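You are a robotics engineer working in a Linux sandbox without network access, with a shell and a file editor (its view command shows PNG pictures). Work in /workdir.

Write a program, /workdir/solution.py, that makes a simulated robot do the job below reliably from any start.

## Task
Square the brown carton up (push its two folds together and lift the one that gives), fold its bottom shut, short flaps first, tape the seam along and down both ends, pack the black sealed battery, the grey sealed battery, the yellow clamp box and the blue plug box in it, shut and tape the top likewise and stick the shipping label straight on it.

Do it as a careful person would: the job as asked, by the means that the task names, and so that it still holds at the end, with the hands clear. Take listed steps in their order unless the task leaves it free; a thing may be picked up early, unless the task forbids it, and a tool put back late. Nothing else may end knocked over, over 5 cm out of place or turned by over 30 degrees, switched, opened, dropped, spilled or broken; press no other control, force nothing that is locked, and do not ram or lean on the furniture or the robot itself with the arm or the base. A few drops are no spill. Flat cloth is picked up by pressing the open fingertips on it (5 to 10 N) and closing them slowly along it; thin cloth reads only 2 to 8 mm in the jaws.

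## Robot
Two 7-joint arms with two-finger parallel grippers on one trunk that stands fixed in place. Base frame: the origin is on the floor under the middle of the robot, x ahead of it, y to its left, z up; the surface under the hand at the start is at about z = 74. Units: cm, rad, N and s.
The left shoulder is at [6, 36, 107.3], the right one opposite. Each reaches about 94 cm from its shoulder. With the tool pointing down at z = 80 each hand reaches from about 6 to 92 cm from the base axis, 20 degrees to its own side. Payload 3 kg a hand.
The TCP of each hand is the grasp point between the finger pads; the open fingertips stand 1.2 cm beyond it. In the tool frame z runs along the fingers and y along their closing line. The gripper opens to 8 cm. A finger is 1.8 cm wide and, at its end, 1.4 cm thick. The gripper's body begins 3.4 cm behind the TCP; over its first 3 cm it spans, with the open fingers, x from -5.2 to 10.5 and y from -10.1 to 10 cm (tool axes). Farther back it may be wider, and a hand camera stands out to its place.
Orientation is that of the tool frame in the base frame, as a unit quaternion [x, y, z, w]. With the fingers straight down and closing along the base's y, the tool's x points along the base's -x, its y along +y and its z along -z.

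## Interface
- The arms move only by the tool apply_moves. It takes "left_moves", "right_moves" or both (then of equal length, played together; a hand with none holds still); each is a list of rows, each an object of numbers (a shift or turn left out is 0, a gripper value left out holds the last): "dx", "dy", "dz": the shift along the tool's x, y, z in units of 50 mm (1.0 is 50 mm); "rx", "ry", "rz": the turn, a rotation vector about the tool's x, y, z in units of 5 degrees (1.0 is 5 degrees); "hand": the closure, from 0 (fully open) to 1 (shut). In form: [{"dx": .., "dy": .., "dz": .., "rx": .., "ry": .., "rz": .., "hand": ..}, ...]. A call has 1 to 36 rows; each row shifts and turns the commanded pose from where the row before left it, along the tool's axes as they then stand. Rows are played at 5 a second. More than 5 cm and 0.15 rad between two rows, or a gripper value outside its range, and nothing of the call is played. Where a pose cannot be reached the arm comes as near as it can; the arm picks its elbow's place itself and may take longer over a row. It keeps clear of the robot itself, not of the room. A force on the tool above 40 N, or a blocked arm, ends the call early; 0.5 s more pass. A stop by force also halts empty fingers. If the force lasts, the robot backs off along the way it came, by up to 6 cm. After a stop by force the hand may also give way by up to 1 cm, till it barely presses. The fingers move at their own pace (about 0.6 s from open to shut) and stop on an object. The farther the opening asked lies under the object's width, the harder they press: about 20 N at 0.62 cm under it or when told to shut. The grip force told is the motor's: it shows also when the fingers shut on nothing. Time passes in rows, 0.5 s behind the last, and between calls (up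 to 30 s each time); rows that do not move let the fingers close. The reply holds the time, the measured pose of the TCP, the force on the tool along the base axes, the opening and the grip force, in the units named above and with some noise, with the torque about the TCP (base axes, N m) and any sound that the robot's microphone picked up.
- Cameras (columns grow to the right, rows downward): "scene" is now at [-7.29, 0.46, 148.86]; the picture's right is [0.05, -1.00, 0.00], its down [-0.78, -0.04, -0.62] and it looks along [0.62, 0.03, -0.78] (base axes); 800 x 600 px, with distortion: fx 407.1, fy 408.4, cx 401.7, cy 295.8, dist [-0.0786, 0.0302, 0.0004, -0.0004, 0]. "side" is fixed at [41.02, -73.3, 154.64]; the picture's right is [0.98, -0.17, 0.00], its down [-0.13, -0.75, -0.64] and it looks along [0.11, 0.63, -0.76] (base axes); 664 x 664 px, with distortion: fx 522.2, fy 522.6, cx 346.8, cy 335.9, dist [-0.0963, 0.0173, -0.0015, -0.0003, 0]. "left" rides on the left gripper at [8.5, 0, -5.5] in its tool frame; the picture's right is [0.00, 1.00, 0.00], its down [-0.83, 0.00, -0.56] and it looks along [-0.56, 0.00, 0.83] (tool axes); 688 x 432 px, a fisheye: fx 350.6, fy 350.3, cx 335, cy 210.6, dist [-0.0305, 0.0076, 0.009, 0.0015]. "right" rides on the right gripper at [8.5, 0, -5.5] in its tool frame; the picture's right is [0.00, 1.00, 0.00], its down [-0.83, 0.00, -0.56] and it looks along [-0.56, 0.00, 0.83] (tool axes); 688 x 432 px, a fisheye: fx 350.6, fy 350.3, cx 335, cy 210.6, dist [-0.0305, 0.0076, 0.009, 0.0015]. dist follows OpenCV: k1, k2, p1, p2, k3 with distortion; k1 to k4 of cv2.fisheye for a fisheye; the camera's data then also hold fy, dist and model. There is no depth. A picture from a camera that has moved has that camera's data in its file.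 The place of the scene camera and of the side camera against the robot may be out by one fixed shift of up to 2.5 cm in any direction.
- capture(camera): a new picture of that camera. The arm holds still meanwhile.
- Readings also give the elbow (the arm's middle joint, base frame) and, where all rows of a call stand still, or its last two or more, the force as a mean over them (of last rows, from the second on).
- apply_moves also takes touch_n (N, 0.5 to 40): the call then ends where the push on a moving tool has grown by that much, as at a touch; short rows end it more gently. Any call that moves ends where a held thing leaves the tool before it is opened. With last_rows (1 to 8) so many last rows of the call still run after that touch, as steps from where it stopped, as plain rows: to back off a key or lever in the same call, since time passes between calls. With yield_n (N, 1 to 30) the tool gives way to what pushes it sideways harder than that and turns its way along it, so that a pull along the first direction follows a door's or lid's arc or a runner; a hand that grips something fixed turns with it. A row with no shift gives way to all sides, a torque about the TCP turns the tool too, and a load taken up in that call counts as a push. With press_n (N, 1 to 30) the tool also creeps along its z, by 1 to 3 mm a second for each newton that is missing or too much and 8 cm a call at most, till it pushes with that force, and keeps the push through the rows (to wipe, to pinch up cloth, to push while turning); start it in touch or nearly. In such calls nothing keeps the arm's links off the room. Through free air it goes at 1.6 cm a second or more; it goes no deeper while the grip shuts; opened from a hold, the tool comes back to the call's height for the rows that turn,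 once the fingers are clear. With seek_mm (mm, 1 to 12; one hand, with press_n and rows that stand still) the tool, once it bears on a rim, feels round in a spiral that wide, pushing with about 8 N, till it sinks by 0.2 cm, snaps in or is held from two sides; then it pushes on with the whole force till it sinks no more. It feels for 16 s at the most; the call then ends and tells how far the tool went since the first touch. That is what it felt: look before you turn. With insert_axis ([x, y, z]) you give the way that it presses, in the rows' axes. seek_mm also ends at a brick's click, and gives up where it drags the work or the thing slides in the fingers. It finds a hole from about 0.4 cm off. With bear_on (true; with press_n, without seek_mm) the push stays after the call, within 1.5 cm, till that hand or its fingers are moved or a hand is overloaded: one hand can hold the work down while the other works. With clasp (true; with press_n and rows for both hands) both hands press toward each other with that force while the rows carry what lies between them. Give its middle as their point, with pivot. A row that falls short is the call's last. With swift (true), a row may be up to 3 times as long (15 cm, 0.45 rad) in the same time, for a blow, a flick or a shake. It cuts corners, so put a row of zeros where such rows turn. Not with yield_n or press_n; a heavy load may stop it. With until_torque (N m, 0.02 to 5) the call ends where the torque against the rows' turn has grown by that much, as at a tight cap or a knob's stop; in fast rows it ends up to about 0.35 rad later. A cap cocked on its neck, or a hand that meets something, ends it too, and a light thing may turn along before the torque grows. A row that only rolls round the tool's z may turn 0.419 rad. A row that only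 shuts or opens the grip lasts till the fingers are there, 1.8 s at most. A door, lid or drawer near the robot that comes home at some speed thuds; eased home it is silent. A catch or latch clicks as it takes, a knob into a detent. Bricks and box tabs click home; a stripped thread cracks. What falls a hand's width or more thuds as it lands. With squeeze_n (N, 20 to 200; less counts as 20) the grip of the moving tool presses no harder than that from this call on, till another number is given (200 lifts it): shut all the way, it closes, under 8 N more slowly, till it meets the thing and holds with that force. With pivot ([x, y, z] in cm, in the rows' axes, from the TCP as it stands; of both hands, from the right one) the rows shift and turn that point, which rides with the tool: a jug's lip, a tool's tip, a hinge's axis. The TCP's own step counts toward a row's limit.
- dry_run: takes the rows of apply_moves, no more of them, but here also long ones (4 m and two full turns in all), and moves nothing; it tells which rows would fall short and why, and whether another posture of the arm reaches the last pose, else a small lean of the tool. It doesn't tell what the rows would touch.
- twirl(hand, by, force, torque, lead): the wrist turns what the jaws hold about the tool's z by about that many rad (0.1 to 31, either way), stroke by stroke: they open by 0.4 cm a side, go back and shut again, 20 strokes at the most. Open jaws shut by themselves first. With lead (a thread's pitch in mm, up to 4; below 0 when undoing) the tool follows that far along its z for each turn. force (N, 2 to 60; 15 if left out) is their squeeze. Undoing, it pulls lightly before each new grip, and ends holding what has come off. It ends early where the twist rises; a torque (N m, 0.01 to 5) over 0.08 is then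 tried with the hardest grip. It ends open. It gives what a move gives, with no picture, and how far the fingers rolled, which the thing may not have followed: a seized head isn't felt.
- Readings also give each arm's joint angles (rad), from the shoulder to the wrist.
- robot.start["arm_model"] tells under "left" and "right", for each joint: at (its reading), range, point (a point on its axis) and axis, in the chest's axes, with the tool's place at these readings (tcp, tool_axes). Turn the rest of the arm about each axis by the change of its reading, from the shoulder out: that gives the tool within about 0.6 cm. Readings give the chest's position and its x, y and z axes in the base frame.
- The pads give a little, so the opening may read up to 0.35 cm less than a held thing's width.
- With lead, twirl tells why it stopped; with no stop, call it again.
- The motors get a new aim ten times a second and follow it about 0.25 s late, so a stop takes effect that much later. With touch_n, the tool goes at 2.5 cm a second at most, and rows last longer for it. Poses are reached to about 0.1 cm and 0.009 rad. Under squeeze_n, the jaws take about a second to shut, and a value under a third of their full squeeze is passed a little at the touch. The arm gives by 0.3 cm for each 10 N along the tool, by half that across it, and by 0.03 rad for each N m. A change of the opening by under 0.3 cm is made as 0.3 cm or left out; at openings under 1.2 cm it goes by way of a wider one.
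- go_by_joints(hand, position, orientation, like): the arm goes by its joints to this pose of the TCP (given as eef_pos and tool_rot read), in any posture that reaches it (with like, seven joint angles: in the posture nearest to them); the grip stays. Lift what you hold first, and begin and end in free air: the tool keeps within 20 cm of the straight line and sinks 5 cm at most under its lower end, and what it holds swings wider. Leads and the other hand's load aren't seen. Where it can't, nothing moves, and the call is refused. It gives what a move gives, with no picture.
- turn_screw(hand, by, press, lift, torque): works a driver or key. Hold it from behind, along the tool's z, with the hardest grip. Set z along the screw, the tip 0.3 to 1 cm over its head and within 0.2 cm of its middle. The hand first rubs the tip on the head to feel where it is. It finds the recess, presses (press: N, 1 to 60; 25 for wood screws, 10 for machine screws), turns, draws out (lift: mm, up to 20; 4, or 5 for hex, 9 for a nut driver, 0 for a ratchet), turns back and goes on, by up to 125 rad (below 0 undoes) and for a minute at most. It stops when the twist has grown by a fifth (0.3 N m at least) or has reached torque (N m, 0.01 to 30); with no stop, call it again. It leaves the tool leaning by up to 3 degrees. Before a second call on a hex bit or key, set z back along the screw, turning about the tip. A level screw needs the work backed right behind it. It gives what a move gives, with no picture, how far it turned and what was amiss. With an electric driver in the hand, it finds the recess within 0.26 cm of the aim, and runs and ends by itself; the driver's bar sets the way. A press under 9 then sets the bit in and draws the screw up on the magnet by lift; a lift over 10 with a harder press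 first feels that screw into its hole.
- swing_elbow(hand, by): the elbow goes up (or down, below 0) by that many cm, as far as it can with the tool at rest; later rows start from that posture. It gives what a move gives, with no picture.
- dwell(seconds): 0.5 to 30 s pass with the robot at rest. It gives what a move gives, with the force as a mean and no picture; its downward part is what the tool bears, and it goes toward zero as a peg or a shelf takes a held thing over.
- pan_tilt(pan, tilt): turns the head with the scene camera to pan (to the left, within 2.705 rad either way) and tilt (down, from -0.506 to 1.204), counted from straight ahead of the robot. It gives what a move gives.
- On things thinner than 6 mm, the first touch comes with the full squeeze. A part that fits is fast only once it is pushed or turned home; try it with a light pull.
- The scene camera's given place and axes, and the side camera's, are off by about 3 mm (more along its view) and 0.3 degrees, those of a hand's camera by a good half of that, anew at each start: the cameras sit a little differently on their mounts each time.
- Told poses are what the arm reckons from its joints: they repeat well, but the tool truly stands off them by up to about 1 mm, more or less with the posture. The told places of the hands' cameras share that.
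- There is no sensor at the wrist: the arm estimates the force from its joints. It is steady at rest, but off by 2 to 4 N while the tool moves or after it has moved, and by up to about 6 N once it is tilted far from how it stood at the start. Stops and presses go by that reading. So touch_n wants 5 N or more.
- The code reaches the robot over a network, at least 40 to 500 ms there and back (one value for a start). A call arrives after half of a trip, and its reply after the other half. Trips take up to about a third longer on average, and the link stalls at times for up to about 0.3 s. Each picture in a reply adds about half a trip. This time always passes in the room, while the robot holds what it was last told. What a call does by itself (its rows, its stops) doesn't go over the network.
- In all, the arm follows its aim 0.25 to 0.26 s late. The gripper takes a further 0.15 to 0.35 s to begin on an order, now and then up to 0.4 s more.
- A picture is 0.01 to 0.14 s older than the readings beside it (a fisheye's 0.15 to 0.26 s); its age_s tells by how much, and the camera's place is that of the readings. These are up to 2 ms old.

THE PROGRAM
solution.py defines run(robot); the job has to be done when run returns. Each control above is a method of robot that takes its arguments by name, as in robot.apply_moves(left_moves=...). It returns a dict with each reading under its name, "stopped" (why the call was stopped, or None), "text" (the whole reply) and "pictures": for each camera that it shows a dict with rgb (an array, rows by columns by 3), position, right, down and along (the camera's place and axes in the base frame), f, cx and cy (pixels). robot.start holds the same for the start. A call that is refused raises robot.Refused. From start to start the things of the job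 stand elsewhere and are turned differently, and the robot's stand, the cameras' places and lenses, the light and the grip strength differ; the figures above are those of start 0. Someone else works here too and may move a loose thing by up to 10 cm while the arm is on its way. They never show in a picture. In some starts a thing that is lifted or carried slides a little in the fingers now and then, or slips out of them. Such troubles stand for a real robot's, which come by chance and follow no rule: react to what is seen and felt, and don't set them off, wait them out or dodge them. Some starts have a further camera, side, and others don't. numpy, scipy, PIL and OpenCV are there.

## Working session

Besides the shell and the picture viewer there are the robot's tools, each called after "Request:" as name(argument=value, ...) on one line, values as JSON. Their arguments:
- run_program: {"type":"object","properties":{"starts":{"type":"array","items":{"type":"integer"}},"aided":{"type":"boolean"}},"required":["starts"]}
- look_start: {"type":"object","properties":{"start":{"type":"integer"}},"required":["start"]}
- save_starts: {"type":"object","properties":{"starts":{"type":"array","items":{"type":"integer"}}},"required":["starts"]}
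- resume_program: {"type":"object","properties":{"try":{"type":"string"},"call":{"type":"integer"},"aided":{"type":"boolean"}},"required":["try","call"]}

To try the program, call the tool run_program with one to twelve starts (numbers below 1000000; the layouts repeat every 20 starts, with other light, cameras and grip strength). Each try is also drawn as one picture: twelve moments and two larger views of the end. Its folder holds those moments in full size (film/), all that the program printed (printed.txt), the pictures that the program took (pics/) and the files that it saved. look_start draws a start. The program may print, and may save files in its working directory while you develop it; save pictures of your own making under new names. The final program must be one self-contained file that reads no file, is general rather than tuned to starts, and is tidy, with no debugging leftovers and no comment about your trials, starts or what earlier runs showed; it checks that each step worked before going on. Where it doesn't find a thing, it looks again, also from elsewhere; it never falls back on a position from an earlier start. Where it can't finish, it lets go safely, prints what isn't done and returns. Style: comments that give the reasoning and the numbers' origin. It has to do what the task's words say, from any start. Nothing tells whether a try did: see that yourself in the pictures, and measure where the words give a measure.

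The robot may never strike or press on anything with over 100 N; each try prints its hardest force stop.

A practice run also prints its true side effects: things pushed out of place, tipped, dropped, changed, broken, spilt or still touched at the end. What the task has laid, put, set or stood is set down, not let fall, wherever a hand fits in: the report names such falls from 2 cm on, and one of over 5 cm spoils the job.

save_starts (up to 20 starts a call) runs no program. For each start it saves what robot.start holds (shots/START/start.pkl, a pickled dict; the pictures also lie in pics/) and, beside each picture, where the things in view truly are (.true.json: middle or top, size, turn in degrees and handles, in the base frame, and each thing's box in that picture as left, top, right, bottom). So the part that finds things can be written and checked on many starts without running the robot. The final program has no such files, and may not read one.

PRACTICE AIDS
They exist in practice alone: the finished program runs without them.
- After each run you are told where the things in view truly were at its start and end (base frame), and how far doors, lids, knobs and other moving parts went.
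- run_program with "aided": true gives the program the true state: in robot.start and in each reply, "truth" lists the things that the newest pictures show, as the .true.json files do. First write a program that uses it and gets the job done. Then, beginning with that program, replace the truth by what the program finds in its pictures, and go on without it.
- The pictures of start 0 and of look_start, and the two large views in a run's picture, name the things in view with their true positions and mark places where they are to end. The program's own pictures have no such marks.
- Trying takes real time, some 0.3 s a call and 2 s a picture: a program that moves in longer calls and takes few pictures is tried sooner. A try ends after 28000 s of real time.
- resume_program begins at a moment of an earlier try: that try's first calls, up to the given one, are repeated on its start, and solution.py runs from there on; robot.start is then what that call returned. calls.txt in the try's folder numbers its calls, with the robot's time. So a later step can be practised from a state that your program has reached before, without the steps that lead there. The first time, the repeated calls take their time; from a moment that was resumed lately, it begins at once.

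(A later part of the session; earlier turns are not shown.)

```bash
cd /workdir && sed -n 1,440p p3_job.py
```

```text
# ------------------------------------------------------------------------------ room on the table
# A solid is a box (origin, axes, low corner, high corner); what moves among them is a cloud of points.

def solid(place, low, high, lean=0):
    return place.origin, place.axes @ rot(Y, lean), V(*low), V(*high)


def cloud(*boxes):
    """Points no more than 1.5 cm apart that fill these boxes."""
    return np.concatenate([np.stack(np.meshgrid(*[np.linspace(a, b, math.ceil((b - a) / 1.5) + 1)
                                                  for a, b in zip(low, high)]), -1).reshape(-1, 3)
                           for low, high in boxes])


def clearance(points, solids):
    least = 99.0
    for origin, axes, low, high in solids:
        local = (points - origin) @ axes
        out = np.maximum(low - local, local - high)
        least = min(least, (np.linalg.norm(np.maximum(out, 0), axis=1) + np.minimum(out.max(1), 0)).min())
    return least


def corners(solids):
    return np.concatenate([origin + block(low, high).reshape(-1, 3) @ axes.T for origin, axes, low, high in solids])


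def hand_cloud(pose, gap):
    """Fingers, their roots, the body, the camera with its bracket, and the wrist."""
    half = gap / 2
    return pose[0] + cloud(((-0.9, half, -2.1), (0.9, half + 1.4, 1.2)), ((-0.9, -half - 1.4, -2.1), (0.9, -half, 1.2)),
                           ((-1, -half - 2.6, -3.4), (1, half + 2.6, -2.1)), ((-2, -10.3, -8), (2, 10.3, -3.4)),
                           ((-5.2, -1.5, -8.5), (10.7, 1.5, -5)), ((-4.4, -4.4, -18), (4.4, 4.4, -11))) @ pose[1].T


# What the carton and the hands fill while it is squared and stood up (in the flat's frame),
# and while it is folded, taped and turned over (in the standing carton's).
SQUARING_ROOM = cloud(((-25, -14, 0), (29.5, 14, 1)), ((29, -11, 4), (35, 11, 10)), ((35, -3, 5), (38, 3, 10)),
                      ((-31, -10, 2), (-25, 10, 8)))
WORKING_ROOM = cloud(((-15, -13, 0), (15, 13, 7)), ((-11, -24, 3), (11, 24, 7)), ((13, -3, 4), (17, 3, 10)),
                     ((17, -3, 10), (25.5, 3, 21)))
FLAT_CLOUD = cloud(((-12, -13.7, 0.5), (29.1, 13.7, 0.5)))
SHOULDER = V(6, 36, 107.3)          # of the left arm, which handles the goods
EASY_REACH = 71                     # 9 cm under the arm's reach with the fingers down

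GRIP_DEPTH = 0.5                    # a shallow grip keeps the hand's body high in the narrow carton
FLOOR = 2 * BOARD                   # two layers of flaps
# The goods stand side by side across the carton. The hand is nearly as wide as the carton is long,
# so each is set down near the middle and shoved toward an end by the shut fingers, which then
# open as far as there is room. Name, end, the hand's lean, and that opening (None: no shove).
PACKING = (('yellow clamp box', 1, 8, OPEN), ('blue plug box', -1, 18, OPEN),
           ('black sealed battery', -1, 18, 0), ('grey sealed battery', 1, 0, None))
PACK_Y = -2.65                      # the hand's camera and its other side both clear the long walls

GUN_GRIP = V(-5.5, -1.83, 2.95)     # on the handle, next to the roll
ROLLER = V(-19.7, -3.15, 0)         # the gun's roller in the tool's axes
ROLLER_RADIUS = 1.3
LABEL_AT = V(0, -4.2, 0)            # on one long flap, half a centimetre from the edge


class Job:
    def __init__(self, robot):
        self.robot, self.arms = robot, Arms(robot)
        self.shift = V(0, 0, 0)     # how far the scene camera stands off its told place
        self.edges = self.flat = self.gun = self.label = self.leaflet = None
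        self.items = {}             # the goods that are still on the table
        self.start = self.station = None        # where the flat is squared, and where the carton is worked on
        self.box, self.crease = None, ON_FLAPS

    # -------------------------------------------------------------------------- looking

    def view(self, camera):
        data = self.arms.take(self.robot.capture(camera=camera))['pictures'][camera]
        if camera == 'scene':
            return View(data, self.shift)
        return View(data, hand=(self.arms.pose(camera)[1], self.arms.gap(camera)))

    def park(self, hands=HANDS):
        """High and wide, where the arms hide nothing from the scene camera and have room to unwind."""
        poses = {hand: (V(42, 42 * SIDE[hand], TABLE + 36), rolled(hand, 45)) for hand in hands}
        self.arms.travel(36, OPEN, may_stop=True, **poses)
        for hand in hands:
            self.arms.unwind(hand, poses[hand])

    def watch(self, middle, hands=HANDS):
        """Pictures from both sides, 45 degrees from above, with the fingers 8 cm over the tallest flap."""
        self.arms.travel(34, OPEN, **{hand: look_pose(V(min(middle[0], 58) - 8, np.clip(middle[1], -8, 14) + 27 * SIDE[hand],
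                                                        TABLE + 44), middle, SIDE[hand] * Y) for hand in hands})
        return [self.view(hand) for hand in hands]

    def look_around(self):
        """Pictures from one place after another, for as long as the caller wants more."""
        self.park()
        yield self.view('scene')
        for hand, y in (('left', 30), ('right', -28), ('left', 5), ('left', 55), ('right', -52)):
            self.arms.travel(36, **{hand: look_pose(V(45, y, TABLE + 46), V(60, y, TABLE), -X)})
            yield self.view(hand)
            self.park()

    def find(self, name, search, first=None, least=0.55):
        """Searches the first picture and, if the thing doesn't fit well there, further ones."""
        best, best_fit = None, 0.0
        for view in itertools.chain([first] if first else [], self.look_around()):
            found, fit = search(view)
            if fit >= least:
                return found
            if fit > best_fit:
                best, best_fit = found, fit
        if best_fit < 0.7 * least:
            raise Trouble('the %s was not found' % name)
        return best

    def fixtures(self):
        """The things that have to stay where they are."""
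        solids = []
        if self.gun:
            hub = self.gun.point(HUB)
            solids += [solid(self.gun, (-15.4, -3.1, 0), (-1.6, -0.6, 4.5)), solid(self.gun, (8, -6.3, 0), (15.4, 0, 5.8))]
            solids += [solid(Place(hub[0], hub[1], yaw), (-5, -2.1, 0), (5, 2.1, 5.8)) for yaw in (0, 45, 90, 135)]
        if self.label:
            solids.append(solid(self.label, (-5.7, -5.9, 0), (8.3, 5.9, LABEL_HIGH)))
        if self.leaflet:
            solids.append(solid(self.leaflet, (0, -21, 0), (12, 21, 31), lean=30.6))
        return solids

    def goods(self, but=None):
        return [solid(item.place, -V(*item.size) * (0.5, 0.5, 0), V(*item.size) * (0.5, 0.5, 1) + TERMINALS * Z)
                for name, item in self.items.items() if name != but]

    def find_item(self, name, first=None):
        def search(view):
            within = on_table(self.edges, 1)
            for thing in self.fixtures()[:7]:
                within &= ~hidden_by(view, corners([thing]), 1)
            return search_item(view, name, within)

        self.items[name] = self.find(name, search, first, 0.5)

    def find_flat(self, first=None):
        self.flat = self.find('carton', lambda view: search_flat(view, on_table(self.edges, -8)), first, 0.4)

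    def see_flat(self):
        for _ in range(2):
            views = self.watch(self.flat.point(FLAT.mean((0, 1))))
            place, fit = match(views, 'brown', FLAT, [(self.flat.x, self.flat.y, self.flat.yaw)], (3, 3, 8))
            if fit > 0.5:
                self.flat = place
                return
            self.find_flat()
        raise Trouble('the flat carton was not seen clearly')

    def see_tube(self):
        """Updates the place of the lying carton, and returns the angle of its short walls."""
        views = self.watch(self.flat.point(6 * Z))
        rough = max((climb(lambda p: overlap(views, 'brown', tube(p)), (self.flat.x, self.flat.y, self.flat.yaw, angle),
                           (2, 2, 6, 10), 2) for angle in (10, 55, 90)), key=lambda found: found[1])[0]
        numbers, fit = refine(views, 'brown', tube, rough, (2, 2, 8, 10))
        if fit < 0.4:
            raise Trouble('the opened carton was not seen clearly')
        self.flat = Place(*numbers[:3])
        return numbers[3]

    def see_box(self, flaps=(0, 0, 0, 0), views=None):
        """Updates the place of the standing carton, and returns how far its flaps are folded in."""
        def shape(numbers):
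            return carton(numbers, self.crease)

        views = views or self.watch(self.box.point(self.crease * Z))
        start = (self.box.x, self.box.y, self.box.yaw, 0, *flaps)
        rough = climb(lambda p: overlap(views, 'brown', shape(p)), start, (2, 2, 6, 0, 0, 0, 0, 0), 2)[0]
        numbers, fit = refine(views, 'brown', shape, rough, (2, 2, 8, 3, 12, 12, 12, 12), (2, 1.2, 0.8, 0.5, 0.35))
        if fit < 0.45:
            raise Trouble('the carton does not stand as it should')
        self.box = Place(*numbers[:3])
        return numbers[4:]

    def survey(self):
        self.arms.take(self.robot.pan_tilt(pan=0.0, tilt=0.9))
        self.park()
        scene = self.view('scene')
        self.edges = self.find('table', lambda view: (table_edges(view), float(table_edges(view) is not None)), scene)
        self.find_flat(scene)
        rough = self.flat
        self.see_flat()
        # The hands' cameras stand where they are told to, so the carton shows the scene camera's shift.
        faces = self.flat.point(FLAT)
        shift, fit = refine([scene], 'brown', lambda p: faces - p, self.flat.origin - rough.origin, (3, 3, 3),
                            (3, 2, 1, 0.6, 0.4))
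        if fit > 0.4 and np.linalg.norm(shift) < 4:
            self.shift, scene.eye = shift, scene.eye + shift
            self.edges = table_edges(scene) or self.edges
        self.gun = self.find('tape gun', lambda view: search_gun(view, on_table(self.edges, 1)), scene)
        self.label = self.find('label', lambda view: search_label(view, on_table(self.edges, 1)), scene)
        leaflet, fit = search_leaflet(scene, self.edges)
        # If the card isn't made out, the hands keep off the strip at the table's back where it could stand.
        self.leaflet = leaflet if fit > 0.3 else Place(self.edges[1] - 30, 0, 0)
        for name in GOODS:
            self.find_item(name, scene)

    # -------------------------------------------------------------------------- handling the goods

    def choose_grip(self, name):
        """The grip from above with the least slant that is in reach and clear of everything else."""
        item, ways = self.items[name], []
        middle = item.place.point((item.size[2] - GRIP_DEPTH) * Z)
        outward = np.sign(item.place.local(middle + middle - SHOULDER)[:2] + 1e-9)
        others = self.fixtures() + self.goods(but=name)
        for pitch, lean, end in itertools.product((0, 16, 30, -16), (0, 12), (1, -1)):
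            axes = item.place.axes @ rot(Y, -pitch * outward[0]) @ rot(X, lean * outward[1]) @ frame(-Z, end * X)
            roll = swing_and_roll('left', axes)[1]
            room = clearance(hand_cloud((middle, axes), item.size[1] + 2.4), others)
            if -60 < roll < 165 and room > -0.3:
                ways.append((abs(pitch) + 2 * lean + abs(roll - 45) / 20 + 40 * max(0, 1 - room), (middle, axes)))
        for _, grip in sorted(ways, key=lambda way: way[0]):
            if self.arms.reaches('left', way_over('left', self.arms.aim['left'], backed(grip, 11), 16) + [grip]):
                return grip
        raise Trouble('the %s cannot be reached' % name)

    def still_there(self, name):
        """Looks with the left hand's camera; if the item has gone, finds it anew."""
        view, before = self.view('left'), self.items[name].place
        item, fit = see_item([view], name, [(before.x, before.y, before.yaw)])
        if fit < 0.55:
            self.find_item(name, view)
            return False
        item.place = Place(item.place.x, item.place.y, before.yaw + wrap(item.place.yaw - before.yaw, 180))
        self.items[name] = item
        return item.place.apart(before) < 2.5 and abs(item.place.yaw - before.yaw) < 15

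    def holds(self, item):
        return abs(self.arms.gap('left') - item.size[1]) < 0.7

    def pick(self, name, height):
        """Takes an item with the left hand and lifts it; returns the grip in the item's own frame."""
        for _ in range(6):
            grip, before = self.choose_grip(name), self.items[name].place
            self.arms.travel(height, OPEN, left=backed(grip, 11))
            if not self.still_there(name):
                continue
            item = self.items[name]
            local = V(0, 0, item.size[2] - GRIP_DEPTH), before.axes.T @ grip[1]
            grip = item.place(*local)
            self.arms.go(left=backed(grip, 4.5), gap=min(OPEN, item.size[1] + 2.4))
            if not self.arms.go(left=grip, step=0.5, touch_n=12):
                self.arms.jaws(0, 'left', squeeze_n=60)
                if self.holds(item):
                    self.arms.go(left=shifted(grip, 8 * Z), step=2)
                    if self.holds(item):
                        return local
            self.arms.jaws(min(OPEN, item.size[1] + 2.4), 'left')
            self.arms.go(left=backed(grip, 11))
        raise Trouble('the %s could not be picked up' % name)

    def kept_free(self, route=()):
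        """The cells of the plan that the carton and the hands need."""
        busy = footprint(self.station.point(WORKING_ROOM), 1.5)
        if self.box is None:
            busy |= footprint(self.start.point(SQUARING_ROOM), 1.5)
            busy |= footprint(self.start.point(cloud(((-14, -16, 0), (14, 16, 0)))), 1)
        for place in route:
            busy |= footprint(place.point(FLAT), 2)
        return busy

    def free_spots(self, name, busy):
        """Places left of the station, clear of all else, where the open fingers fit round the item."""
        long, wide = self.items[name].size[:2]
        bodies = ~on_table(self.edges, 2)
        for thing in self.fixtures() + self.goods(but=name):
            bodies |= footprint(corners([thing]))
        busy = busy | bodies
        for other in self.items.values():
            if other.name != name:
                busy |= footprint(other.place.point([(0, side * (other.size[1] / 2 + 3.5), 0) for side in (1, -1)]), 1)
        near = (np.linalg.norm(PLAN - SHOULDER[:2], axis=2) < EASY_REACH) & (PLAN[..., 1] > self.station.y + 17)
        near &= PLAN[..., 0] > 32   # nearer than that the elbow is folded to its stop
        spots = []
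        for yaw in (0, 90):
            free = near.copy()
            for mask, size in ((busy, (long + 1.5, wide + 1.5)), (bodies, (4, wide + 8))):
                cells = np.ceil(2 * V(*size)).astype(int)[::1 if yaw == 0 else -1]
                free &= cv2.dilate(mask.astype(np.uint8), np.ones(cells, np.uint8)) == 0
            spots += [Place(x, y, yaw) for x, y in PLAN[::2, ::2][free[::2, ::2]]]
        # Filling up from the corner next to the station leaves the most room for the next one.
        return sorted(spots, key=lambda spot: math.hypot(spot.x - self.station.x - 10, spot.y - self.station.y - 25))

    def set_aside(self, name, local, busy):
        item, others = self.items[name], self.fixtures() + self.goods(but=name)
        tried = []
        for spot in self.free_spots(name, busy):
            for place in (spot, Place(spot.x, spot.y, spot.yaw + 180)):
                grip = place(*local)
                if (not -60 < swing_and_roll('left', grip[1])[1] < 135
                        or any(place.apart(other) < 4 and place.yaw == other.yaw for other in tried)):
                    continue
                tried.append(place)
                way = way_over('left', self.arms.aim['left'], shifted(grip, 2 * Z), 13 if self.box is None else 27)
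                if clearance(hand_cloud(grip, item.size[1] + 2.4), others) < 0.8 or not self.arms.reaches('left', way):
                    continue
                self.arms.go(left=way, step=3.5)
                if self.holds(item):
                    self.arms.go(left=grip, step=0.4, touch_n=10)
                    self.arms.jaws(min(OPEN, item.size[1] + 2.4), 'left')
                    self.arms.go(left=shifted(grip, 8 * Z))
                    item.place = place
                else:
                    self.find_item(name)
                return
        self.arms.go(left=item.place(*local), step=0.5, touch_n=10)
        self.arms.jaws(OPEN, 'left')
        raise Trouble('there is no room for the %s' % name)

    # -------------------------------------------------------------------------- making room

    def choose_station(self):
        """Both arms work best 52 cm ahead and a little to the left; the fixtures may ask for more."""
        fixtures = self.fixtures()

        def first_clear(places, room):
            rooms = [min(1.0, clearance(place.point(room), fixtures)) for place in places]
            return places[int(np.argmax(rooms))]

        xs = [x for x in (52, 51, 50, 49, 48) if x > self.edges[0] + 14] or [self.edges[0] + 14]
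        self.station = first_clear([Place(x, y, 0) for y in range(7, 15) for x in xs], WORKING_ROOM)
        self.start = first_clear([Place(self.station.x, y, -90) for y in range(13, 26)], SQUARING_ROOM)

    def drag_route(self):
        """The flat's way to its start, bowed as little as it takes to pass the fixtures and stay on the table."""
        fixtures, (front, back, _, _) = self.fixtures(), self.edges
        turn = wrap(self.start.yaw - self.flat.yaw)

        def route(bow):
            return [Place(*(self.flat.origin * (1 - t) + self.start.origin * t + bow * sin(180 * t))[:2],
                          self.flat.yaw + turn * t) for t in np.linspace(0, 1, 13)]

        def cost(bow):
            places = route(bow)[1:]
            tight = sum(max(0, 1.5 - clearance(place.point(FLAT_CLOUD), fixtures)) for place in places)
            over = sum(max(0, front + 6 - x, x - 76) for place in places for x in place.point([-9 * X, 11 * X])[:, 0])
            return np.linalg.norm(bow) + 20 * (tight + over)

        return route(min((V(x, y, 0) for x in range(-9, 10, 3) for y in range(-3, 19, 3)), key=cost))

    def clear_way(self, route):
        """Moves the goods out of the carton's way, and to where the left hand can later take them."""
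        busy = self.kept_free(route)

        def in_the_way(item):
            return ((footprint(item.faces()) & busy).any() or item.place.y < self.station.y + 17
                    or np.linalg.norm((item.place.origin - SHOULDER)[:2]) > EASY_REACH + 4)

        for moved in range(10):
            names = [name for name, item in self.items.items() if in_the_way(item)]
            if not names:
                return moved
            # Those on the left go first, since they may stand where the others are to go.
            name = max(names, key=lambda name: self.items[name].place.y)
            self.set_aside(name, self.pick(name, 16), busy)
        raise Trouble('the goods could not be moved out of the way')

    def drag(self, route):
        """Both hands press on the flat with about 8 N and slide it, 55 degrees at most with one hold."""
        route = [place for place in route if abs(place.yaw - self.flat.yaw) <= 55]
        yaw = wrap(route[len(route) // 2].yaw)
        ahead = 1 if abs(wrap(yaw + 90)) < 120 else -1      # the left hand takes the point that lies further left
        line = wrap(yaw + 90 * (1 - ahead) + 90) - 90
        # The cameras point away from each other, unless that asks too much of a wrist.
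        axes = {'left': frame(-Z, ahead * (-X if line > -135 else X)), 'right': frame(-Z, ahead * (X if line < -45 else -X))}
        spots = {hand: V(1 - 10 * ahead * SIDE[hand], 0, 0) for hand in HANDS}
        self.arms.travel(22, OPEN, **{hand: self.flat(spots[hand] + 3.2 * Z, axes[hand]) for hand in HANDS})
        for hand in HANDS:
            self.arms.one(hand, self.flat(spots[hand] + 1.0 * Z, axes[hand]), step=0.3, touch_n=7)
            spots[hand][2] = min(self.arms.pose(hand)[0][2] - TABLE, 2.6) - 0.35
        self.arms.go(**{hand: [place(spots[hand], axes[hand]) for place in route] for hand in HANDS}, step=1.5, turn=3)
        self.arms.go(**{hand: shifted(self.arms.aim[hand], 3 * Z) for hand in HANDS}, step=1.5)
        self.flat = route[-1]

    def lay_out_flat(self):
        for _ in range(7):
            self.choose_station()
            route = self.drag_route()
            if self.clear_way(route):
                self.see_flat()
            elif self.flat.apart(self.start) < 1.5 and abs(wrap(self.flat.yaw + 90)) < 3:
                return
            else:
                self.drag(route)
                self.see_flat()
        raise Trouble('the flat carton could not be moved into place')

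    # -------------------------------------------------------------------------- squaring

    def push_folds(self, angle):
        """The left fingers stop the lower fold, the right ones push the upper one and lift it.

        Folded card springs back by about 42 degrees if it has been held a while, and by far more
        if not, so the walls are held at 135 degrees before they are let go at 90.
        """
        flat, arms = self.flat, self.arms

        def stop(lean, u=-12.5, high=0.12):
            return flat(V(u, 0, high + 1.8 * sin(lean)), frame(slant(X, lean), -X), TIP_AFT)

        def pusher(u, high, lean=12):
            return flat(V(u, 0, high), frame(slant(-X, lean), -X), TIP_FORE)

        def on_fold(deg, rise, squeeze):
            """Where the upper fold lies at that angle (the walls are 24 and 17 long between their creases)."""
            reach = V(24 + 17 * cos(deg), 0, 17 * sin(deg))
            u, _, high = rot(Y, -rise) @ (reach - squeeze * unit(reach))
            return pusher(u - 12.6, high + 0.48, 12 - 0.17 * max(0, deg - 40))

        if angle < 15:
            arms.travel(16, 6.4, left=stop(5, -13.4, 1.2), right=pusher(30.6, 2))
            arms.go(left=[stop(5, -13.4), stop(5, -12.3)], right=[pusher(30.4, 1.1), pusher(29.6, 1.1)], step=1)
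            arms.go(right=[on_fold(*point) for point in ((2, 0, 0), (2, 0, 0.4), (4, 0.5, 0.7), (8, 1, 0.7), (14, 2, 0.6),
                                                         (22, 2, 0.4), (30, 2, 0.3))], step=0.5)
        else:
            arms.travel(26, 6.4, left=stop(28, -15, 1.2), right=on_fold(angle - 5, 0, -3))
            arms.go(left=stop(28), right=on_fold(angle - 5, 0, -1), step=1)
        # The left hand leans away as its wall comes up.
        rest = [point for point in ((40, 1, 12), (50, 1, 20), (60, 1, 26), (70, 0.7, 28), (76, 0.4, 28), (81, 0, 28))
                if point[0] > angle]
        arms.go(left=[stop(lean if angle < 15 else 28) for _, _, lean in rest],
                right=[on_fold(deg, rise, 0) for deg, rise, _ in rest], step=1.5, turn=5)
        expected = arms.aim['right'][0][2]
        arms.bear('right', 10, rows=4)
        held = arms.aim['right']
        arms.go(left=[stop(28, -14, 1), stop(20, -30, 22)], step=3, turn=7)
        if held[0][2] < expected - 1.2:                     # the fingers found no carton under them
            return

        def arc(deg, lift):
            return shifted(held, flat.axes @ V(17 * (cos(deg) - cos(81)), 0, 17 * (sin(deg) - sin(81)) + lift))

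        arms.go(right=[arc(deg, 0.15 * (deg > 100)) for deg in (*range(85, 131, 5), 132)], step=1.5)
        arms.wait(12)
        arms.go(right=[arc(deg, 0.25) for deg in range(130, 89, -5)] + [arc(90, 0.6), arc(90, 1.2), arc(90, 3)], step=1.5)
```

```bash
cd /workdir && sed -n 441,870p p3_job.py
```

```text
    def square(self):
        angle = 0
        for _ in range(4):
            if angle < 15:
                self.lay_out_flat()
            self.push_folds(angle)
            angle = self.see_tube()
            if 80 < angle < 105:
                return
            if angle < 15:
                self.see_flat()
        raise Trouble('the carton does not stay square')

    def turn_over(self, place, half, wide, below, above, rolls, slopes):
        """Clasps the carton between the open fingertips and turns it about the place's y.

        The walls are `half` from the middle; the carton reaches `wide` ahead and behind, and
        `below` and `above` the hands. The hands roll and slope from the first number to the second.
        """
        arms, whole = self.arms, rolls[1] - rolls[0]

        def hands(deg, off, lift):
            slope = slopes[0] + (slopes[1] - slopes[0]) * deg / whole
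            high = wide * sin(deg) + max(below * cos(deg), -above * cos(deg)) + lift
            return {hand: place(V(0, side * (half + off + 0.9 * abs(sin(slope))), high),
                                rot(Y, rolls[0] + deg) @ frame(-side * Y, Z) @ rot(Y, -slope), TIP)
                    for hand, side in SIDE.items()}

        def squeeze():
            return (arms.force('left') - arms.force('right')) @ place.axes[:, 1] / 2

        self.park()
        arms.travel(32, 7.2, **hands(0, 5.5, 5))
        arms.go(**hands(0, 1.0, 0), step=2)
        free, off = squeeze(), -0.4                         # each arm gives 0.4 cm to 13 N
        for _ in range(4):
            arms.go(**hands(0, off, 0), step=0.4)
            if squeeze() - free > 8:
                break
            off -= 0.2
        else:
            arms.go(**hands(0, 5.5, 5), step=2)
            raise Trouble('the hands did not get hold of the carton')
        poses = [hands(deg, off, 1.3) for deg in range(0, whole + 1, 15)]
        arms.go(**{hand: [pose[hand] for pose in poses] for hand in HANDS}, step=2, turn=5)
        poses = [hands(whole, off, 0.1), hands(whole, 0.8, 0.1)]
        arms.go(**{hand: [pose[hand] for pose in poses] for hand in HANDS}, step=0.4)
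        arms.go(**hands(whole, 5.5, 5), step=2)
        self.park()

    def stand_up(self):
        """A quarter turn brings the bottom's flaps, which point at the robot, to the top."""
        flat = self.flat
        self.turn_over(Place(flat.x, flat.y, flat.yaw + 90), 12.35, 13.6, 8.85, 8.85, (-20, 70), (15, 15))
        self.box, self.crease = Place(flat.x, flat.y, flat.yaw + 180), ON_FLAPS
        self.see_box()

    def turn_upright(self):
        self.turn_over(self.box, 8.85, 12.35, 11.2, 7.6, (-180, 0), (-30, 22))
        self.crease = ON_BOTTOM
        self.see_box()

    # -------------------------------------------------------------------------- folding

    def on_long_flap(self, hand, out=0, radius=6.9, box=None):
        """The pose that pinches that hand's long flap, which leans out by that angle.

        The hands take opposite ends, their cameras turned away from each other.
        """
        side = SIDE[hand]
        turn = rot(X, -side * out)
        return (box or self.box)(V(6 if side > 0 else -8, side * SHORT, self.crease + BOARD) + radius * turn @ Z,
                                 turn @ frame(-Z, side * X))

    def spread_flap(self, hold):
        """Carries the carton onto the station by both long flaps, which keeps it square. The right
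        hand then bends its flap outward, so that it stays out of the way, and holds it at `hold`."""
        arms, box, station = self.arms, self.box, self.station
        arms.travel(self.crease + 14, 4.5, **{hand: self.on_long_flap(hand, 0, 12) for hand in HANDS})
        arms.go(**{hand: self.on_long_flap(hand) for hand in HANDS}, step=1.5)
        arms.jaws(0, *HANDS, squeeze_n=60)
        if not all(0.1 < arms.gap(hand) < 0.8 for hand in HANDS):
            arms.jaws(4.5, *HANDS)
            raise Trouble('the fingers missed a flap')
        turn = wrap(station.yaw - box.yaw)
        route = [Place(*(box.origin * (1 - t) + station.origin * t)[:2], box.yaw + turn * t) for t in np.linspace(0, 1, 7)]
        arms.go(**{hand: [shifted(self.on_long_flap(hand, box=place), 0.6 * Z) for place in route]
                   + [self.on_long_flap(hand, box=station)] for hand in HANDS}, step=2, turn=5)
        self.box = station
        arms.go(right=[self.on_long_flap('right', out) for out in (16, 32, 48, 64)], step=1, turn=4)
        arms.wait(6)
        arms.go(right=[self.on_long_flap('right', out) for out in ((64 + hold) / 2, hold)], step=1, turn=4)
        arms.jaws(3.2, 'left')
        arms.go(left=self.on_long_flap('left', 0, 14))

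    def release_flap(self, hold):
        self.arms.go(right=[self.on_long_flap('right', out) for out in ((hold + 34) / 2, 34)], step=1, turn=4)
        self.arms.jaws(3.2, 'right')
        self.arms.go(right=self.on_long_flap('right', 34, 14))

    def fold(self):
        """Folds the short flaps in and the long ones over them.

        The carton is light, so a flap is led by a fingertip on its edge: that push goes down into
        the table, where one against its face would tip the carton. Each is held a moment to set.
        """
        spread = self.see_box((0, -32, 0, 0))[1]
        arms, box, short, long = self.arms, self.box, self.crease, self.crease + BOARD

        def short_edge(end, deg, radius=FLAP, dz=0):
            return box(V(end * (LONG - radius * sin(deg)), 0, short + radius * cos(deg) + dz), frame(slant(Y, 20), Y), TIP_AFT)

        def on_both_short(high, y=-2.8):
            return box(V(0, y, short + high), frame(slant(Y, 25), Y), TIP_AFT)

        def left_edge(deg, radius=FLAP, dz=-0.3):
            return box(V(-9.5, SHORT - radius * sin(deg), long + radius * cos(deg) + dz),
                       frame(slant(heading(-35), 20), -heading(-35)), TIP_FORE)

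        def on_left_flap(high, y):
            return box(V(-2, y, long + BOARD / 2 + high), frame(slant(-Y, 30), Y), TIP_FORE)

        def behind_right_flap(deg, radius):
            return box(V(4, radius * sin(deg) - SHORT - BOARD / 2 * cos(deg), long + radius * cos(deg) + BOARD / 2 * sin(deg)),
                       frame(slant(Y, 50), Y), TIP_FORE if deg < 40 else TIP_AFT)

        arms.travel(short + 16, 0, left=box(V(-4, 24, short + 18), rolled('left', 45)), right=short_edge(1, 0, 12))
        for end in (1, -1):
            arms.go(right=[short_edge(end, 0, 12), short_edge(end, 0, 9.3)], step=3)
            arms.go(right=[short_edge(end, deg, dz=-0.3) for deg in (0, 5, 10, 20, 30, 45, 60, 75, 90, 100, 108)], step=0.8)
            arms.wait(3)
            arms.go(right=[short_edge(end, *point) for point in ((90,), (70,), (50, 10), (30, 13))], step=1.5)
        # The open fingers hold both short flaps down until the left long one has come over them.
        arms.go(right=[on_both_short(12), on_both_short(5)], gap=OPEN, step=3)
        arms.go(right=on_both_short(-0.2), step=1)
        arms.go(left=[left_edge(0, 13), left_edge(0, 9.5)], step=3)
        arms.go(left=[left_edge(deg) for deg in (0, 5, 10, 20, 30, 44)], step=0.8)
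        out = min(-50, spread - 16)
        arms.go(right=[on_both_short(6, -4.8), on_both_short(14, -10.8), behind_right_flap(out, 14)], step=4)
        arms.jaws(2.4, 'right')
        arms.go(left=[left_edge(deg) for deg in (52, 60, 70, 80)] + [left_edge(89, 8.4, 0.1)],
                right=[behind_right_flap(out, radius) for radius in (14, 14, 14, 10, 7.2)], step=0.8)
        arms.wait(4)
        # The left hand moves onto its flap's face and presses the carton down while the last flap is pushed over.
        arms.go(left=[left_edge(70, FLAP, 0.2), left_edge(50, 9, 0.3), left_edge(40, 13), on_left_flap(11, 6),
                      on_left_flap(6, 3.5)], step=3)
        arms.go(left=[on_left_flap(3, 3.5), on_left_flap(0.2, 3)], step=0.8)
        arms.bear('left', 16)
        arms.go(right=[behind_right_flap(deg, 6.8 if deg < 50 else 6) for deg in (-35, -15, 0, 15, 30, 45, 60, 75, 88)], step=1)
        arms.wait(6)
        arms.settle('left')
        arms.go(left=[on_left_flap(*point) for point in ((1, 3), (3, 3.5), (6, 5), (9, 7), (12, 9))],
                right=[behind_right_flap(*point) for point in ((70, 6), (52, 6), (30, 7), (10, 10), (0, 16))], step=2)
        if min(self.see_box((50, 50, 89, 89))[:2]) < 35:
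            raise Trouble('the long flaps do not stay folded')

    def fold_bottom(self):
        self.spread_flap(34)
        self.release_flap(34)
        self.fold()

    # -------------------------------------------------------------------------- taping

    def take_gun(self):
        arms = self.arms
        for _ in range(5):
            # Tilted toward the roll, the camera has the handle and the hub in one picture.
            arms.travel(self.crease + 12, OPEN, right=look_pose(self.gun.point((-14, -2, 30)), self.gun.point((-4, -1, 3)),
                                                                -self.gun.axes[:, 0]))
            view, before = self.view('right'), self.gun
            place, fit = match([view], 'red', GUN, [(before.x, before.y, before.yaw)])
            self.gun = place if fit > 0.55 else self.find('tape gun', lambda view: search_gun(view, on_table(self.edges)), view)
            if fit <= 0.55 or place.apart(before) > 3:
                continue
            grip = self.gun(GUN_GRIP, DOWN)
            arms.travel(12, 6, right=shifted(grip, 4 * Z))
            if not arms.go(right=grip, step=0.5, touch_n=12):
                arms.jaws(0, 'right', squeeze_n=200)
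                if abs(arms.gap('right') - 2.2) < 0.5:
                    return
                arms.jaws(6, 'right')
            arms.go(right=shifted(grip, 10 * Z))
        raise Trouble('the tape gun could not be picked up')

    def over_gun(self, high, swung=20):
        """The gun's head may lie under the label's free end, so it is swung aside before it goes up."""
        return self.gun(GUN_GRIP + high * Z, rot(Z, swung) @ DOWN)

    def return_gun(self):
        grip = self.over_gun(0, 0)
        self.arms.go(right=[self.over_gun(30), self.over_gun(4)], step=3.5)
        self.arms.go(right=[self.over_gun(1.1), self.over_gun(1.1, 0)], step=1, turn=4)
        self.arms.go(right=grip, step=0.3, touch_n=10)
        self.arms.jaws(4.8, 'right')
        self.arms.go(right=shifted(grip, 12 * Z))

    def roller(self, x, high, lean, y=0):
        """The pose with the roller there; `lean` turns the handle from upright toward the robot."""
        return self.box(V(x, y, high), frame(Y, V(-sin(lean), 0, cos(lean))), ROLLER)

    def roller_at(self):
        position, axes = self.arms.pose('right')
        return self.box.local(position + axes @ ROLLER)

    def feel(self, start, toward, lean, give):
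        """Steps the roller toward the carton until it lags its aim by `give`, and returns that aim.

        The wrist's give is a finer gauge than the force that the arm estimates.
        """
        def lag():
            return (aim - self.roller_at()) @ toward

        aim = start
        free = lag()
        while (aim - start) @ toward < 3.5:
            aim = aim + toward * max(0.15, give + 0.1 - (lag() - free))
            self.arms.go(right=self.roller(aim[0], aim[2], lean), step=0.4)
            if lag() - free > give:
                return aim
        raise Trouble('the roller did not meet the carton')

    def run_tape(self):
        """Up the far wall, along the seam toward the robot, and down the near wall."""
        arms, box, top = self.arms, self.box, self.crease + 1.5 * BOARD
        wall = LONG + BOARD / 2 + ROLLER_RADIUS

        def on_both_flaps(high):
            return box(V(-7.5, 0, top + high), frame(slant(heading(-52), 33), -heading(-52)), TIP_FORE)

        def beside_seam(high):
            return box(V(-2, 6.3, top + high), frame(slant(-Y, 38), Y), TIP_FORE)

        arms.travel(top + 12, OPEN, left=on_both_flaps(7))
        arms.go(left=on_both_flaps(0.3), step=0.8)
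        arms.bear('left', 16)
        arms.go(right=[self.over_gun(1.1, 0), self.over_gun(1.1)], step=1, turn=4)
        arms.go(right=[self.over_gun(30), self.roller(17, 17, 8, -24), self.roller(17, 17, 8),
                       self.roller(wall + 1.6, top - 6, 8)], step=3)
        # The tape's end takes hold under about 5 N, which is 0.6 cm of give; then it is heard to unroll.
        for give in (0.8, 1.0, 1.2):
            far = self.feel(V(wall + 1.6, 0, top - 6), -X, 8, give)[0]
            corner = self.roller_at()[0] - ROLLER_RADIUS
            arms.go(right=self.roller(far, top - 0.5, 8), step=0.6)
            if 'rip' in arms.heard:
                break
            arms.go(right=[self.roller(wall + 1.6, top - depth, 8) for depth in (0.5, 6)], step=1)
        else:
            raise Trouble('the tape does not take hold')
        arms.go(right=[self.roller(corner + 0.6, top + 0.9, 8), self.roller(corner + 0.2, top + 1.6, 8),
                       self.roller(corner - 0.6, top + 1.8, 8)], step=0.6)
        high = self.feel(V(corner - 0.6, 0, top + 1.8), -Z, 8, 0.2)[2]
        arms.go(right=self.roller(1, high, 8), step=0.7)
        # Half of the seam is taped and holds; the left hand makes way.
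        arms.settle('left')
        arms.go(left=[shifted(arms.aim['left'], 3 * Z), shifted(arms.aim['left'], 5 * Z + 6 * Y), beside_seam(4)], step=2)
        arms.settle('left')
        arms.go(left=beside_seam(0.3), step=1)
        arms.bear('left', 14)
        # The blade trails the roller and bites once the gun stands within 55 degrees of the near wall.
        near = corner - 2 * LONG - BOARD
        arms.go(right=[self.roller(-5, high, 22), self.roller(near, high + 0.05, 55), self.roller(near - 1.0, high - 0.1, 60),
                       self.roller(near - 1.8, high - 1.0, 65), self.roller(near - 1.9, top - 1.5, 65)], step=0.7, turn=3)
        x = self.feel(V(near - 1.9, 0, top - 1.5), X, 65, 0.45)[0]
        sagged = 2 * top - 1.5 - self.roller_at()[2]        # the aim that puts the roller level with the top
        for depth, lean in itertools.product((5.9, 6.3, 5.4), (62, 43, 41, 39)):
            arms.go(right=self.roller(x, sagged - depth, lean), step=0.7, turn=3)
            if 'snap' in arms.heard and lean < 50:
                break
        arms.go(right=[self.roller(x - 2, top - 5.5, 42), self.roller(x - 4, top - 3, 35), self.roller(-18, top + 3, 35, -4)], step=1)
        arms.settle('left')
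        arms.go(left=[shifted(arms.aim['left'], by) for by in (5 * Z, 8 * Z + 12 * Y, 8 * Z + 16 * Y)],
                right=[self.roller(-16, top + 5, 35, -8), self.roller(-9, top + 7, 25, -17), self.roller(10, 18, 8, -24)], step=3.5)

    def taped(self):
        """Looks at the seam and at 4.5 cm of each end wall below it."""
        top, shares = self.crease + 1.5 * BOARD, []
        self.see_box((90, 90, 90, 90))
        self.arms.travel(top + 12, **{hand: self.box(V(16 * end, 3 * end, top + 10), frame(-Z, end * X)) for hand, end in SIDE.items()})
        for hand, end in SIDE.items():
            view = self.view(hand)
            for line in ([(end * x, 0, top) for x in range(12)], [(end * (LONG + BOARD / 2), 0, top - z) for z in np.arange(1, 4.6, 0.5)]):
                shares.append(view.share('tape', self.box.point([V(*line) + y * Y for y in (-0.9, 0.9)])))
        LOG('# tape', np.round(shares, 2))
        return not any(share < 0.7 for share in shares)

    def tape(self):
        for _ in range(1):
            self.park()
            self.take_gun()
            self.run_tape()
            self.return_gun()
            self.park()
            if self.taped():
                return

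    # -------------------------------------------------------------------------- packing

    def put_in(self, item, end, lean, opening):
        arms, (_, wide, high) = self.arms, item.size

        def inside(x, height, lean=0, y=PACK_Y):
            return self.box(V(x, y, height), rot(Y, -lean) @ frame(-Z, Y))

        # As far toward the end as the hand's body (10.3 to each side, 3.4 up) stays 0.4 cm off the wall.
        x = end * (11.6 - 10.3 * cos(lean) + 3.4 * sin(lean))
        down = FLOOR + (high - GRIP_DEPTH) * cos(lean) + wide / 2 * sin(lean)
        above, low = FLOOR + high + TERMINALS + 2, 4.1
        arms.go(left=way_over('left', arms.aim['left'], inside(0, 27, y=-3.5), 27), step=4)
        if not self.holds(item):
            return False
        arms.go(left=[inside(0, 12, y=-3.5), inside(end * 0.8, above + 1.5), inside(x, down + 2, end * lean)], step=2, turn=5)
        arms.go(left=inside(x, down - 0.05, end * lean), step=0.4, touch_n=12)
        # Opening slowly lets a leaning item settle onto its base.
        arms.go(left=[(*arms.aim['left'], gap) for gap in np.linspace(wide, min(OPEN, wide + (3 if lean else 1)), 4)])
        arms.go(left=[inside(x, above + 0.6, end * lean), inside(-end * 0.9, above)], step=1, turn=5)
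        if opening is not None:
            arms.jaws(0, 'left')
            if lean > 10:
                arms.go(left=inside(-end * 0.9, low), step=1)
            else:       # it stands too near the middle for upright fingers to get behind it
                arms.go(left=[inside(-end * 3.1, above - 0.4, -end * 20), inside(-end * 3.1, low + 1.1, -end * 20)], step=1, turn=5)
                arms.go(left=inside(-end, low + 0.7), step=0.5, turn=4)
            arms.go(left=inside(end * 1.3, low, -4 if lean > 10 else 0), step=0.6, turn=4)
            if opening:
                arms.go(left=[(*arms.aim['left'], gap) for gap in np.linspace(0.8, opening, 10)])
                arms.jaws(4, 'left')
        arms.go(left=[inside(0, above), inside(0, 11, y=-3.3), inside(0, 27, y=-3.3)], step=3)
        return True

    def pack(self):
        self.spread_flap(52)
        self.see_box((0, -52, 0, 0), self.watch(self.box.point(self.crease * Z), ['left']) + [self.view('scene')])
        for name, end, lean, opening in PACKING:
            for _ in range(4):
                local = self.pick(name, 27)
                if abs(local[1][2, 0]) > 0.1:               # taken at a slant, it would not go in upright
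                    self.set_aside(name, local, self.kept_free())
                elif self.put_in(self.items[name], end, lean, opening):
                    del self.items[name]
                    self.view('left')
                    break
                else:
                    self.find_item(name)
            else:
                raise Trouble('the %s could not be packed' % name)
        self.release_flap(52)

    # -------------------------------------------------------------------------- labelling

    @staticmethod
    def on_label_end(place, deg, gap, lean, lift=0.0):
        """The inner finger's pad at the label's near end, while that end is bent up by `deg`.

        The end stands 3.8 cm out over the feeder's lip. The place is that of the label's middle.
        """
        axes = frame(slant(X, lean), -Y)
        across = X * cos(lean) + Z * sin(lean)
        return (*place(V(-1.9 - 3.8 * cos(deg), 0, 3.8 * sin(deg) + lift) + gap / 2 * across + 0.4 * axes[:, 2], axes), gap)

    def take_label(self):
        arms = self.arms
        for _ in range(4):
            arms.travel(24, OPEN, right=look_pose(self.label.point((-9, -3, 30)), self.label.point((0, 0, LABEL_HIGH)), -X - Y))
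            view, before = self.view('right'), self.label
            place, fit = see_label([view], [(before.x, before.y, before.yaw)])
            self.label = place if fit > 0.55 else self.find('label', lambda view: search_label(view, on_table(self.edges)), view)
            if fit > 0.55 and place.apart(before) < 3:
                break
        else:
            raise Trouble('the label was not seen clearly')

        def end(deg, gap):
            return self.on_label_end(self.label, deg, gap, 27, LABEL_HIGH)

        forward = self.label.axes[:, 0]
        arms.travel(16, 4.2, right=shifted(end(0, 4.2), 4 * Z - 3 * forward))
        arms.go(right=[shifted(end(0, 4.2), -3 * forward), shifted(end(0, 4.2), 0.1 * forward)], step=1)
        arms.go(right=[shifted(end(deg, 4.2), 0.1 * forward) for deg in (15, 30)], step=0.5)
        arms.go(right=[end(*point) for point in ((40, 3.2), (50, 2.2), (58, 1.2), (63, 0.3), (63, 0), (63, 0))])
        arms.jaws(0, 'right', squeeze_n=40)
        held = arms.aim['right']
        arms.go(right=[shifted(held, ahead * forward + up * Z) for ahead, up in ((1, 2), (2, 5), (2, 9), (0, 14))], step=1.2)
        self.view('right')

    def stick_label(self):
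        arms, top = self.arms, self.crease + 1.5 * BOARD
        self.take_label()
        place = Place(*self.box.point(LABEL_AT)[:2], self.box.yaw)

        def hanging(x, high, lean):
            return place(V(x, 0, top + high), frame(slant(X, lean), -Y))

        # The far end touches first, and the rest is rolled down from it.
        arms.go(right=hanging(1, 13, 40), step=3)
        self.view('right')
        arms.go(right=[hanging(0, 8, 40), hanging(-2.5, 5.5, 35), hanging(-3.5, 3.3, 27)], step=1)
        arms.go(right=[self.on_label_end(place, *point, top) for point in
                       ((63, 1.5, 24), (63, 3, 19), (60, 4.5, 14), (56, 6, 9), (52, 7.5, 4), (48, 7.5, 0), (42, 7.5, -4))])
        arms.go(right=self.on_label_end(place, 33, 7.5, -4, top), step=0.2)
        # The outer finger presses the label down at its far end, in its middle and at its near end.
        pressing = arms.aim['right']
        for back in (0, 3.8, 7.5):
            spot = shifted(pressing, -back * place.axes[:, 0])
            if back:
                arms.go(right=[shifted(arms.aim['right'], 0.7 * Z), shifted(spot, 0.5 * Z)], step=0.5)
            arms.go(right=shifted(spot, -1.0 * Z), step=0.15, touch_n=10)
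        arms.go(right=hanging(0, 14, 0), step=3)
        self.see_box((90, 90, 90, 90))

    # -------------------------------------------------------------------------- the whole

    def steps(self):
        return [('finding the things', self.survey), ('squaring the carton up', self.square),
                ('standing it up', self.stand_up), ('folding the bottom', self.fold_bottom),
                ('taping the bottom', self.tape), ('turning the carton over', self.turn_upright),
                ('packing it', self.pack), ('folding the top', self.fold), ('taping the top', self.tape),
                ('sticking the label on', self.stick_label)]


def run(robot):
    job = Job(robot)
    steps = job.steps()
    for done, (_, step) in enumerate(steps):
        try:
            step()
        except (Trouble, robot.Refused) as why:
            print('Stopped: %s. Not done: %s.' % (why, ', '.join(name for name, _ in steps[done:])))
            return
    job.park()
```

```bash
cd /workdir && W=200 ./lg 061 | grep -n -A32 "STEP 4" | cut -c1-200 | head -60; echo ....; W=220 ./lg 061 | tail -28
```

```text
1:=== STEP 4 taping the bottom
2- 293.7 park:83 L[42.0,42.1,109.9] F[0,0,0] g8.0 R[41.8,-42.1,110.0] F[-1,-1,-1] g8.0 B[52.6,7.1,92.1]/-179 fb=53 kb=51 lb=88 rb=88 J[-0.1,-0.6,-0.1,2.6,-0.1,1.2,-0.9][0.9,-1.0,-0.8,2.5,-0.7,1.4,-0.3
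3- 296.0 park:85 L[42.0,42.0,109.9] F[-0,-0,1] g8.0 R[42.0,-42.0,110.0] F[0,0,-1] g8.0  J[-0.1,-0.6,-0.1,2.6,-0.1,1.2,-0.9][-0.1,-0.6,-0.1,2.6,-0.1,1.2,-0.9]  
4- 298.1 take_gun:608 R[44.5,-36.2,96.7] F[-1,-0,-1] g8.0 B[52.6,7.1,92.1]/-179 G[49.5,-30.6,76.9]/35/t0 fb=53 kb=51 rb=88 J[-0.0,-0.2,0.1,2.6,-0.1,1.0,-0.5]  
5- 298.1 take_gun:610 PIC ['right']
6- 300.8 take_gun:616 R[46.1,-35.4,80.9] F[-2,-1,0] g6.0  J[-0.0,0.2,0.0,2.7,-0.0,0.2,-0.6]  
7- 303.1 take_gun:617 R[46.0,-35.4,76.9] F[-2,-0,0] g6.0   
8- 304.5 take_gun:618 L[42.0,42.0,109.9] F[-0,-1,0] g8.0 R[46.0,-35.4,76.9] F[-1,0,0] g2.2 B[52.6,7.1,92.1]/-179 G[49.6,-30.7,76.9]/35/t0 fb=53 kb=51 rb=88  
9-       > take_gun ((49.5, -30.7, 34.6 deg), '[49.6, -30.7, 76.9] 35.0 t0')
10- 307.1 run_tape:673 L[45.0,6.9,101.3] F[0,1,1] g8.0 B[52.6,7.1,92.1]/-179 fb=53 kb=51 lb=88 rb=88 w=89 J[0.6,-0.2,0.1,2.7,0.8,0.2,-0.9]  
11- 309.7 run_tape:674 L[45.0,6.9,94.9] F[-0,-0,8] g8.0 B[52.6,7.4,92.1]/-179 fb=86 kb=85  
12- 311.3 run_tape:675 L[45.1,6.6,94.4] F[-5,2,13] g8.0 B[52.7,7.1,92.1]/-179 kt=2  
13- 313.8 run_tape:676 R[46.0,-35.4,78.0] F[-1,0,-6] g2.2 B[52.8,7.1,92.1]/-179 kt=2  
14- 321.6 run_tape:677 R[69.8,1.9,110.8] F[1,-2,-4] g2.2   
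15- 323.1 run_tape:677 R[68.1,7.2,106.7] F[-1,-2,-4] g2.2 B[52.8,7.1,92.1]/-179 w=88  
16- 324.3 feel:657 R[67.2,7.2,106.7] F[1,-0,-4] g2.2   
17- 325.5 feel:657 R[66.3,7.2,106.7] F[4,0,-4] g2.2   
18- 326.6 feel:657 R[66.0,7.1,106.7] F[5,-1,-4] g2.2   
19-       > feel (array([12.97,  0.  , 12.82]), array([13.84, -0.1 , 12.74]))
20- 329.2 run_tape:683 R[66.0,7.1,112.1] F[5,-1,-4] g2.2 B[52.8,7.1,92.1]/-179 kt=2 rip, rip 
21- 331.2 run_tape:689 R[64.8,7.2,114.4] F[1,0,-4] g2.2   
22- 332.1 feel:657 R[64.8,7.3,114.1] F[-1,-2,-3] g2.2   
23- 332.9 feel:657 R[64.7,7.3,114.1] F[-0,-2,3] g2.2  rip 
24-       > feel (array([11.94,  0.  , 20.04]), array([11.93,  0.06, 20.15]))
25- 336.7 run_tape:692 R[53.8,7.0,114.1] F[2,-0,3] g2.2  rip, rip, rip 
26- 339.5 run_tape:695 L[50.5,13.4,97.9] F[-1,1,0] g8.0 B[52.8,7.1,92.1]/-179 w=88  
27- 341.0 run_tape:697 L[50.4,13.4,94.7] F[-1,1,0] g8.0   
28- 342.6 run_tape:698 L[50.4,12.9,94.4] F[-6,4,14] g8.0 B[52.8,6.8,92.1]/-179 w=88  
29- 350.5 run_tape:701 R[29.9,6.9,109.3] F[1,-1,4] g2.2 B[52.8,6.7,92.1]/-179 ft=-2 w=88 rip, rip, rip, rip, rip 
30- 355.0 run_tape:701 R[21.8,6.8,102.4] F[0,-1,-4] g2.2  rip 
31- 356.1 feel:657 R[22.3,6.8,102.3] F[-0,-1,-4] g2.2   
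32- 357.1 feel:657 R[22.8,6.9,102.3] F[-5,-1,-4] g2.2 B[52.9,6.7,92.1]/-179 ft=-2 w=88 rip 
33- 357.9 feel:657 R[23.0,6.9,102.3] F[-7,-0,-4] g2.2 B[53.0,6.7,92.1]/-179 ft=-2 w=88  
....
       > refine [51.9  6.9 -0.2 -1.3 55.7 51.7 89.  89. ] fit 0.90
       > see_box ((51.9, 6.9, -0.2 deg), array([56., 52., 89., 89.]), 'ft=53 kt=50 lt=88 rt=88 w=88')
=== STEP 8 taping the top
 688.3 park:83 L[42.0,42.0,109.9] F[0,1,0] g8.0 R[41.9,-42.0,110.0] F[0,2,-2] g8.0 ft=53 lt=88 J[-0.1,-0.6,-0.1,2.6,-0.0,1.2,-0.9][0.3,-0.6,-0.4,2.6,-0.2,1.2,-0.7]  
 690.2 take_gun:608 R[44.6,-36.1,96.6] F[-2,0,-1] g8.0 G[49.7,-30.7,76.9]/35/t0 ft=53 kt=50 lt=88 J[0.3,-0.2,-0.3,2.6,-0.2,1.0,-0.4]  
 690.2 take_gun:610 PIC ['right']
 692.9 take_gun:616 R[46.2,-35.5,81.0] F[-0,1,-0] g6.0 G[49.7,-30.7,76.9]/35/t0 ft=53 kt=50 lt=88 rt=88 w=88 J[0.3,0.2,-0.2,2.7,0.2,0.2,-0.7]  
 695.4 take_gun:617 R[46.1,-35.5,76.9] F[-0,0,-0] g6.0 G[49.7,-30.7,76.9]/35/t0 ft=53 kt=50 lt=88 w=88  
 697.0 take_gun:618 L[42.0,42.0,110.0] F[-0,2,-0] g8.0 R[46.1,-35.5,76.9] F[-0,1,-2] g2.2 G[49.8,-30.8,76.9]/35/t0 ft=53 kt=50 lt=88 w=88  
       > take_gun ((49.5, -30.9, 34.3 deg), '[49.8, -30.8, 76.9] 35.0 t0')
 700.4 run_tape:673 L[44.5,6.7,93.0] F[0,1,0] g8.0 ft=53 kt=50 lt=88 rt=88 w=88 J[0.9,0.0,-0.1,2.6,1.6,0.1,-1.7]  
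 702.8 run_tape:674 L[44.4,6.9,86.5] F[-2,3,8] g7.9 ft=85 kt=85 w=88  
 704.4 run_tape:675 L[44.4,6.8,86.0] F[-3,5,8] g7.9 w=88  
 706.6 run_tape:676 R[46.1,-35.6,78.1] F[-1,0,-5] g2.2   
 714.5 run_tape:677 R[69.1,3.7,111.2] F[-1,-0,-4] g2.2   
 716.3 run_tape:677 R[67.5,6.7,98.6] F[1,-2,-4] g2.2   
 717.5 feel:657 R[66.5,6.7,98.6] F[0,-1,-4] g2.2   
 718.8 feel:657 R[65.8,6.7,98.7] F[4,-2,-5] g2.2   
 719.6 feel:657 R[65.5,6.7,98.7] F[6,-1,-5] g2.2  rip 
       > feel (array([13.1 ,  0.  ,  4.47]), array([13.98, -0.04,  4.73]))
 722.2 run_tape:683 R[65.4,6.6,104.1] F[5,-0,-6] g2.2  snap, rip, rip 
 724.4 run_tape:689 R[64.2,6.7,106.3] F[1,-1,-4] g2.2   
 725.2 feel:657 R[64.3,6.7,106.0] F[-0,-1,-3] g2.2   
 726.0 feel:657 R[64.3,6.7,105.8] F[0,-1,-0] g2.2  rip 
 726.8 feel:657 R[64.2,6.8,105.8] F[0,-1,3] g2.2   
       > feel (array([12.08,  0.  , 11.48]), array([12.15, -0.02, 11.89]))
 730.2 run_tape:692 R[54.9,6.8,105.8] F[2,-1,4] g2.2  J[0.4,0.3,0.1,2.1,1.9,1.2,0.5] rip, rip  right hand orow 14 (row 14: the arm would meet the other arm; short by 0.4 cm and 0.0 rad)
FAILED Trouble('right hand out of reach, approached as far as the arm can row 14 (row 14: the arm would meet the other arm; short by 0.4 cm and 0.0 rad)') ['go:1726', 'tape:1491', 'run_tape:1453', 'go:1660', 'go:236']
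```

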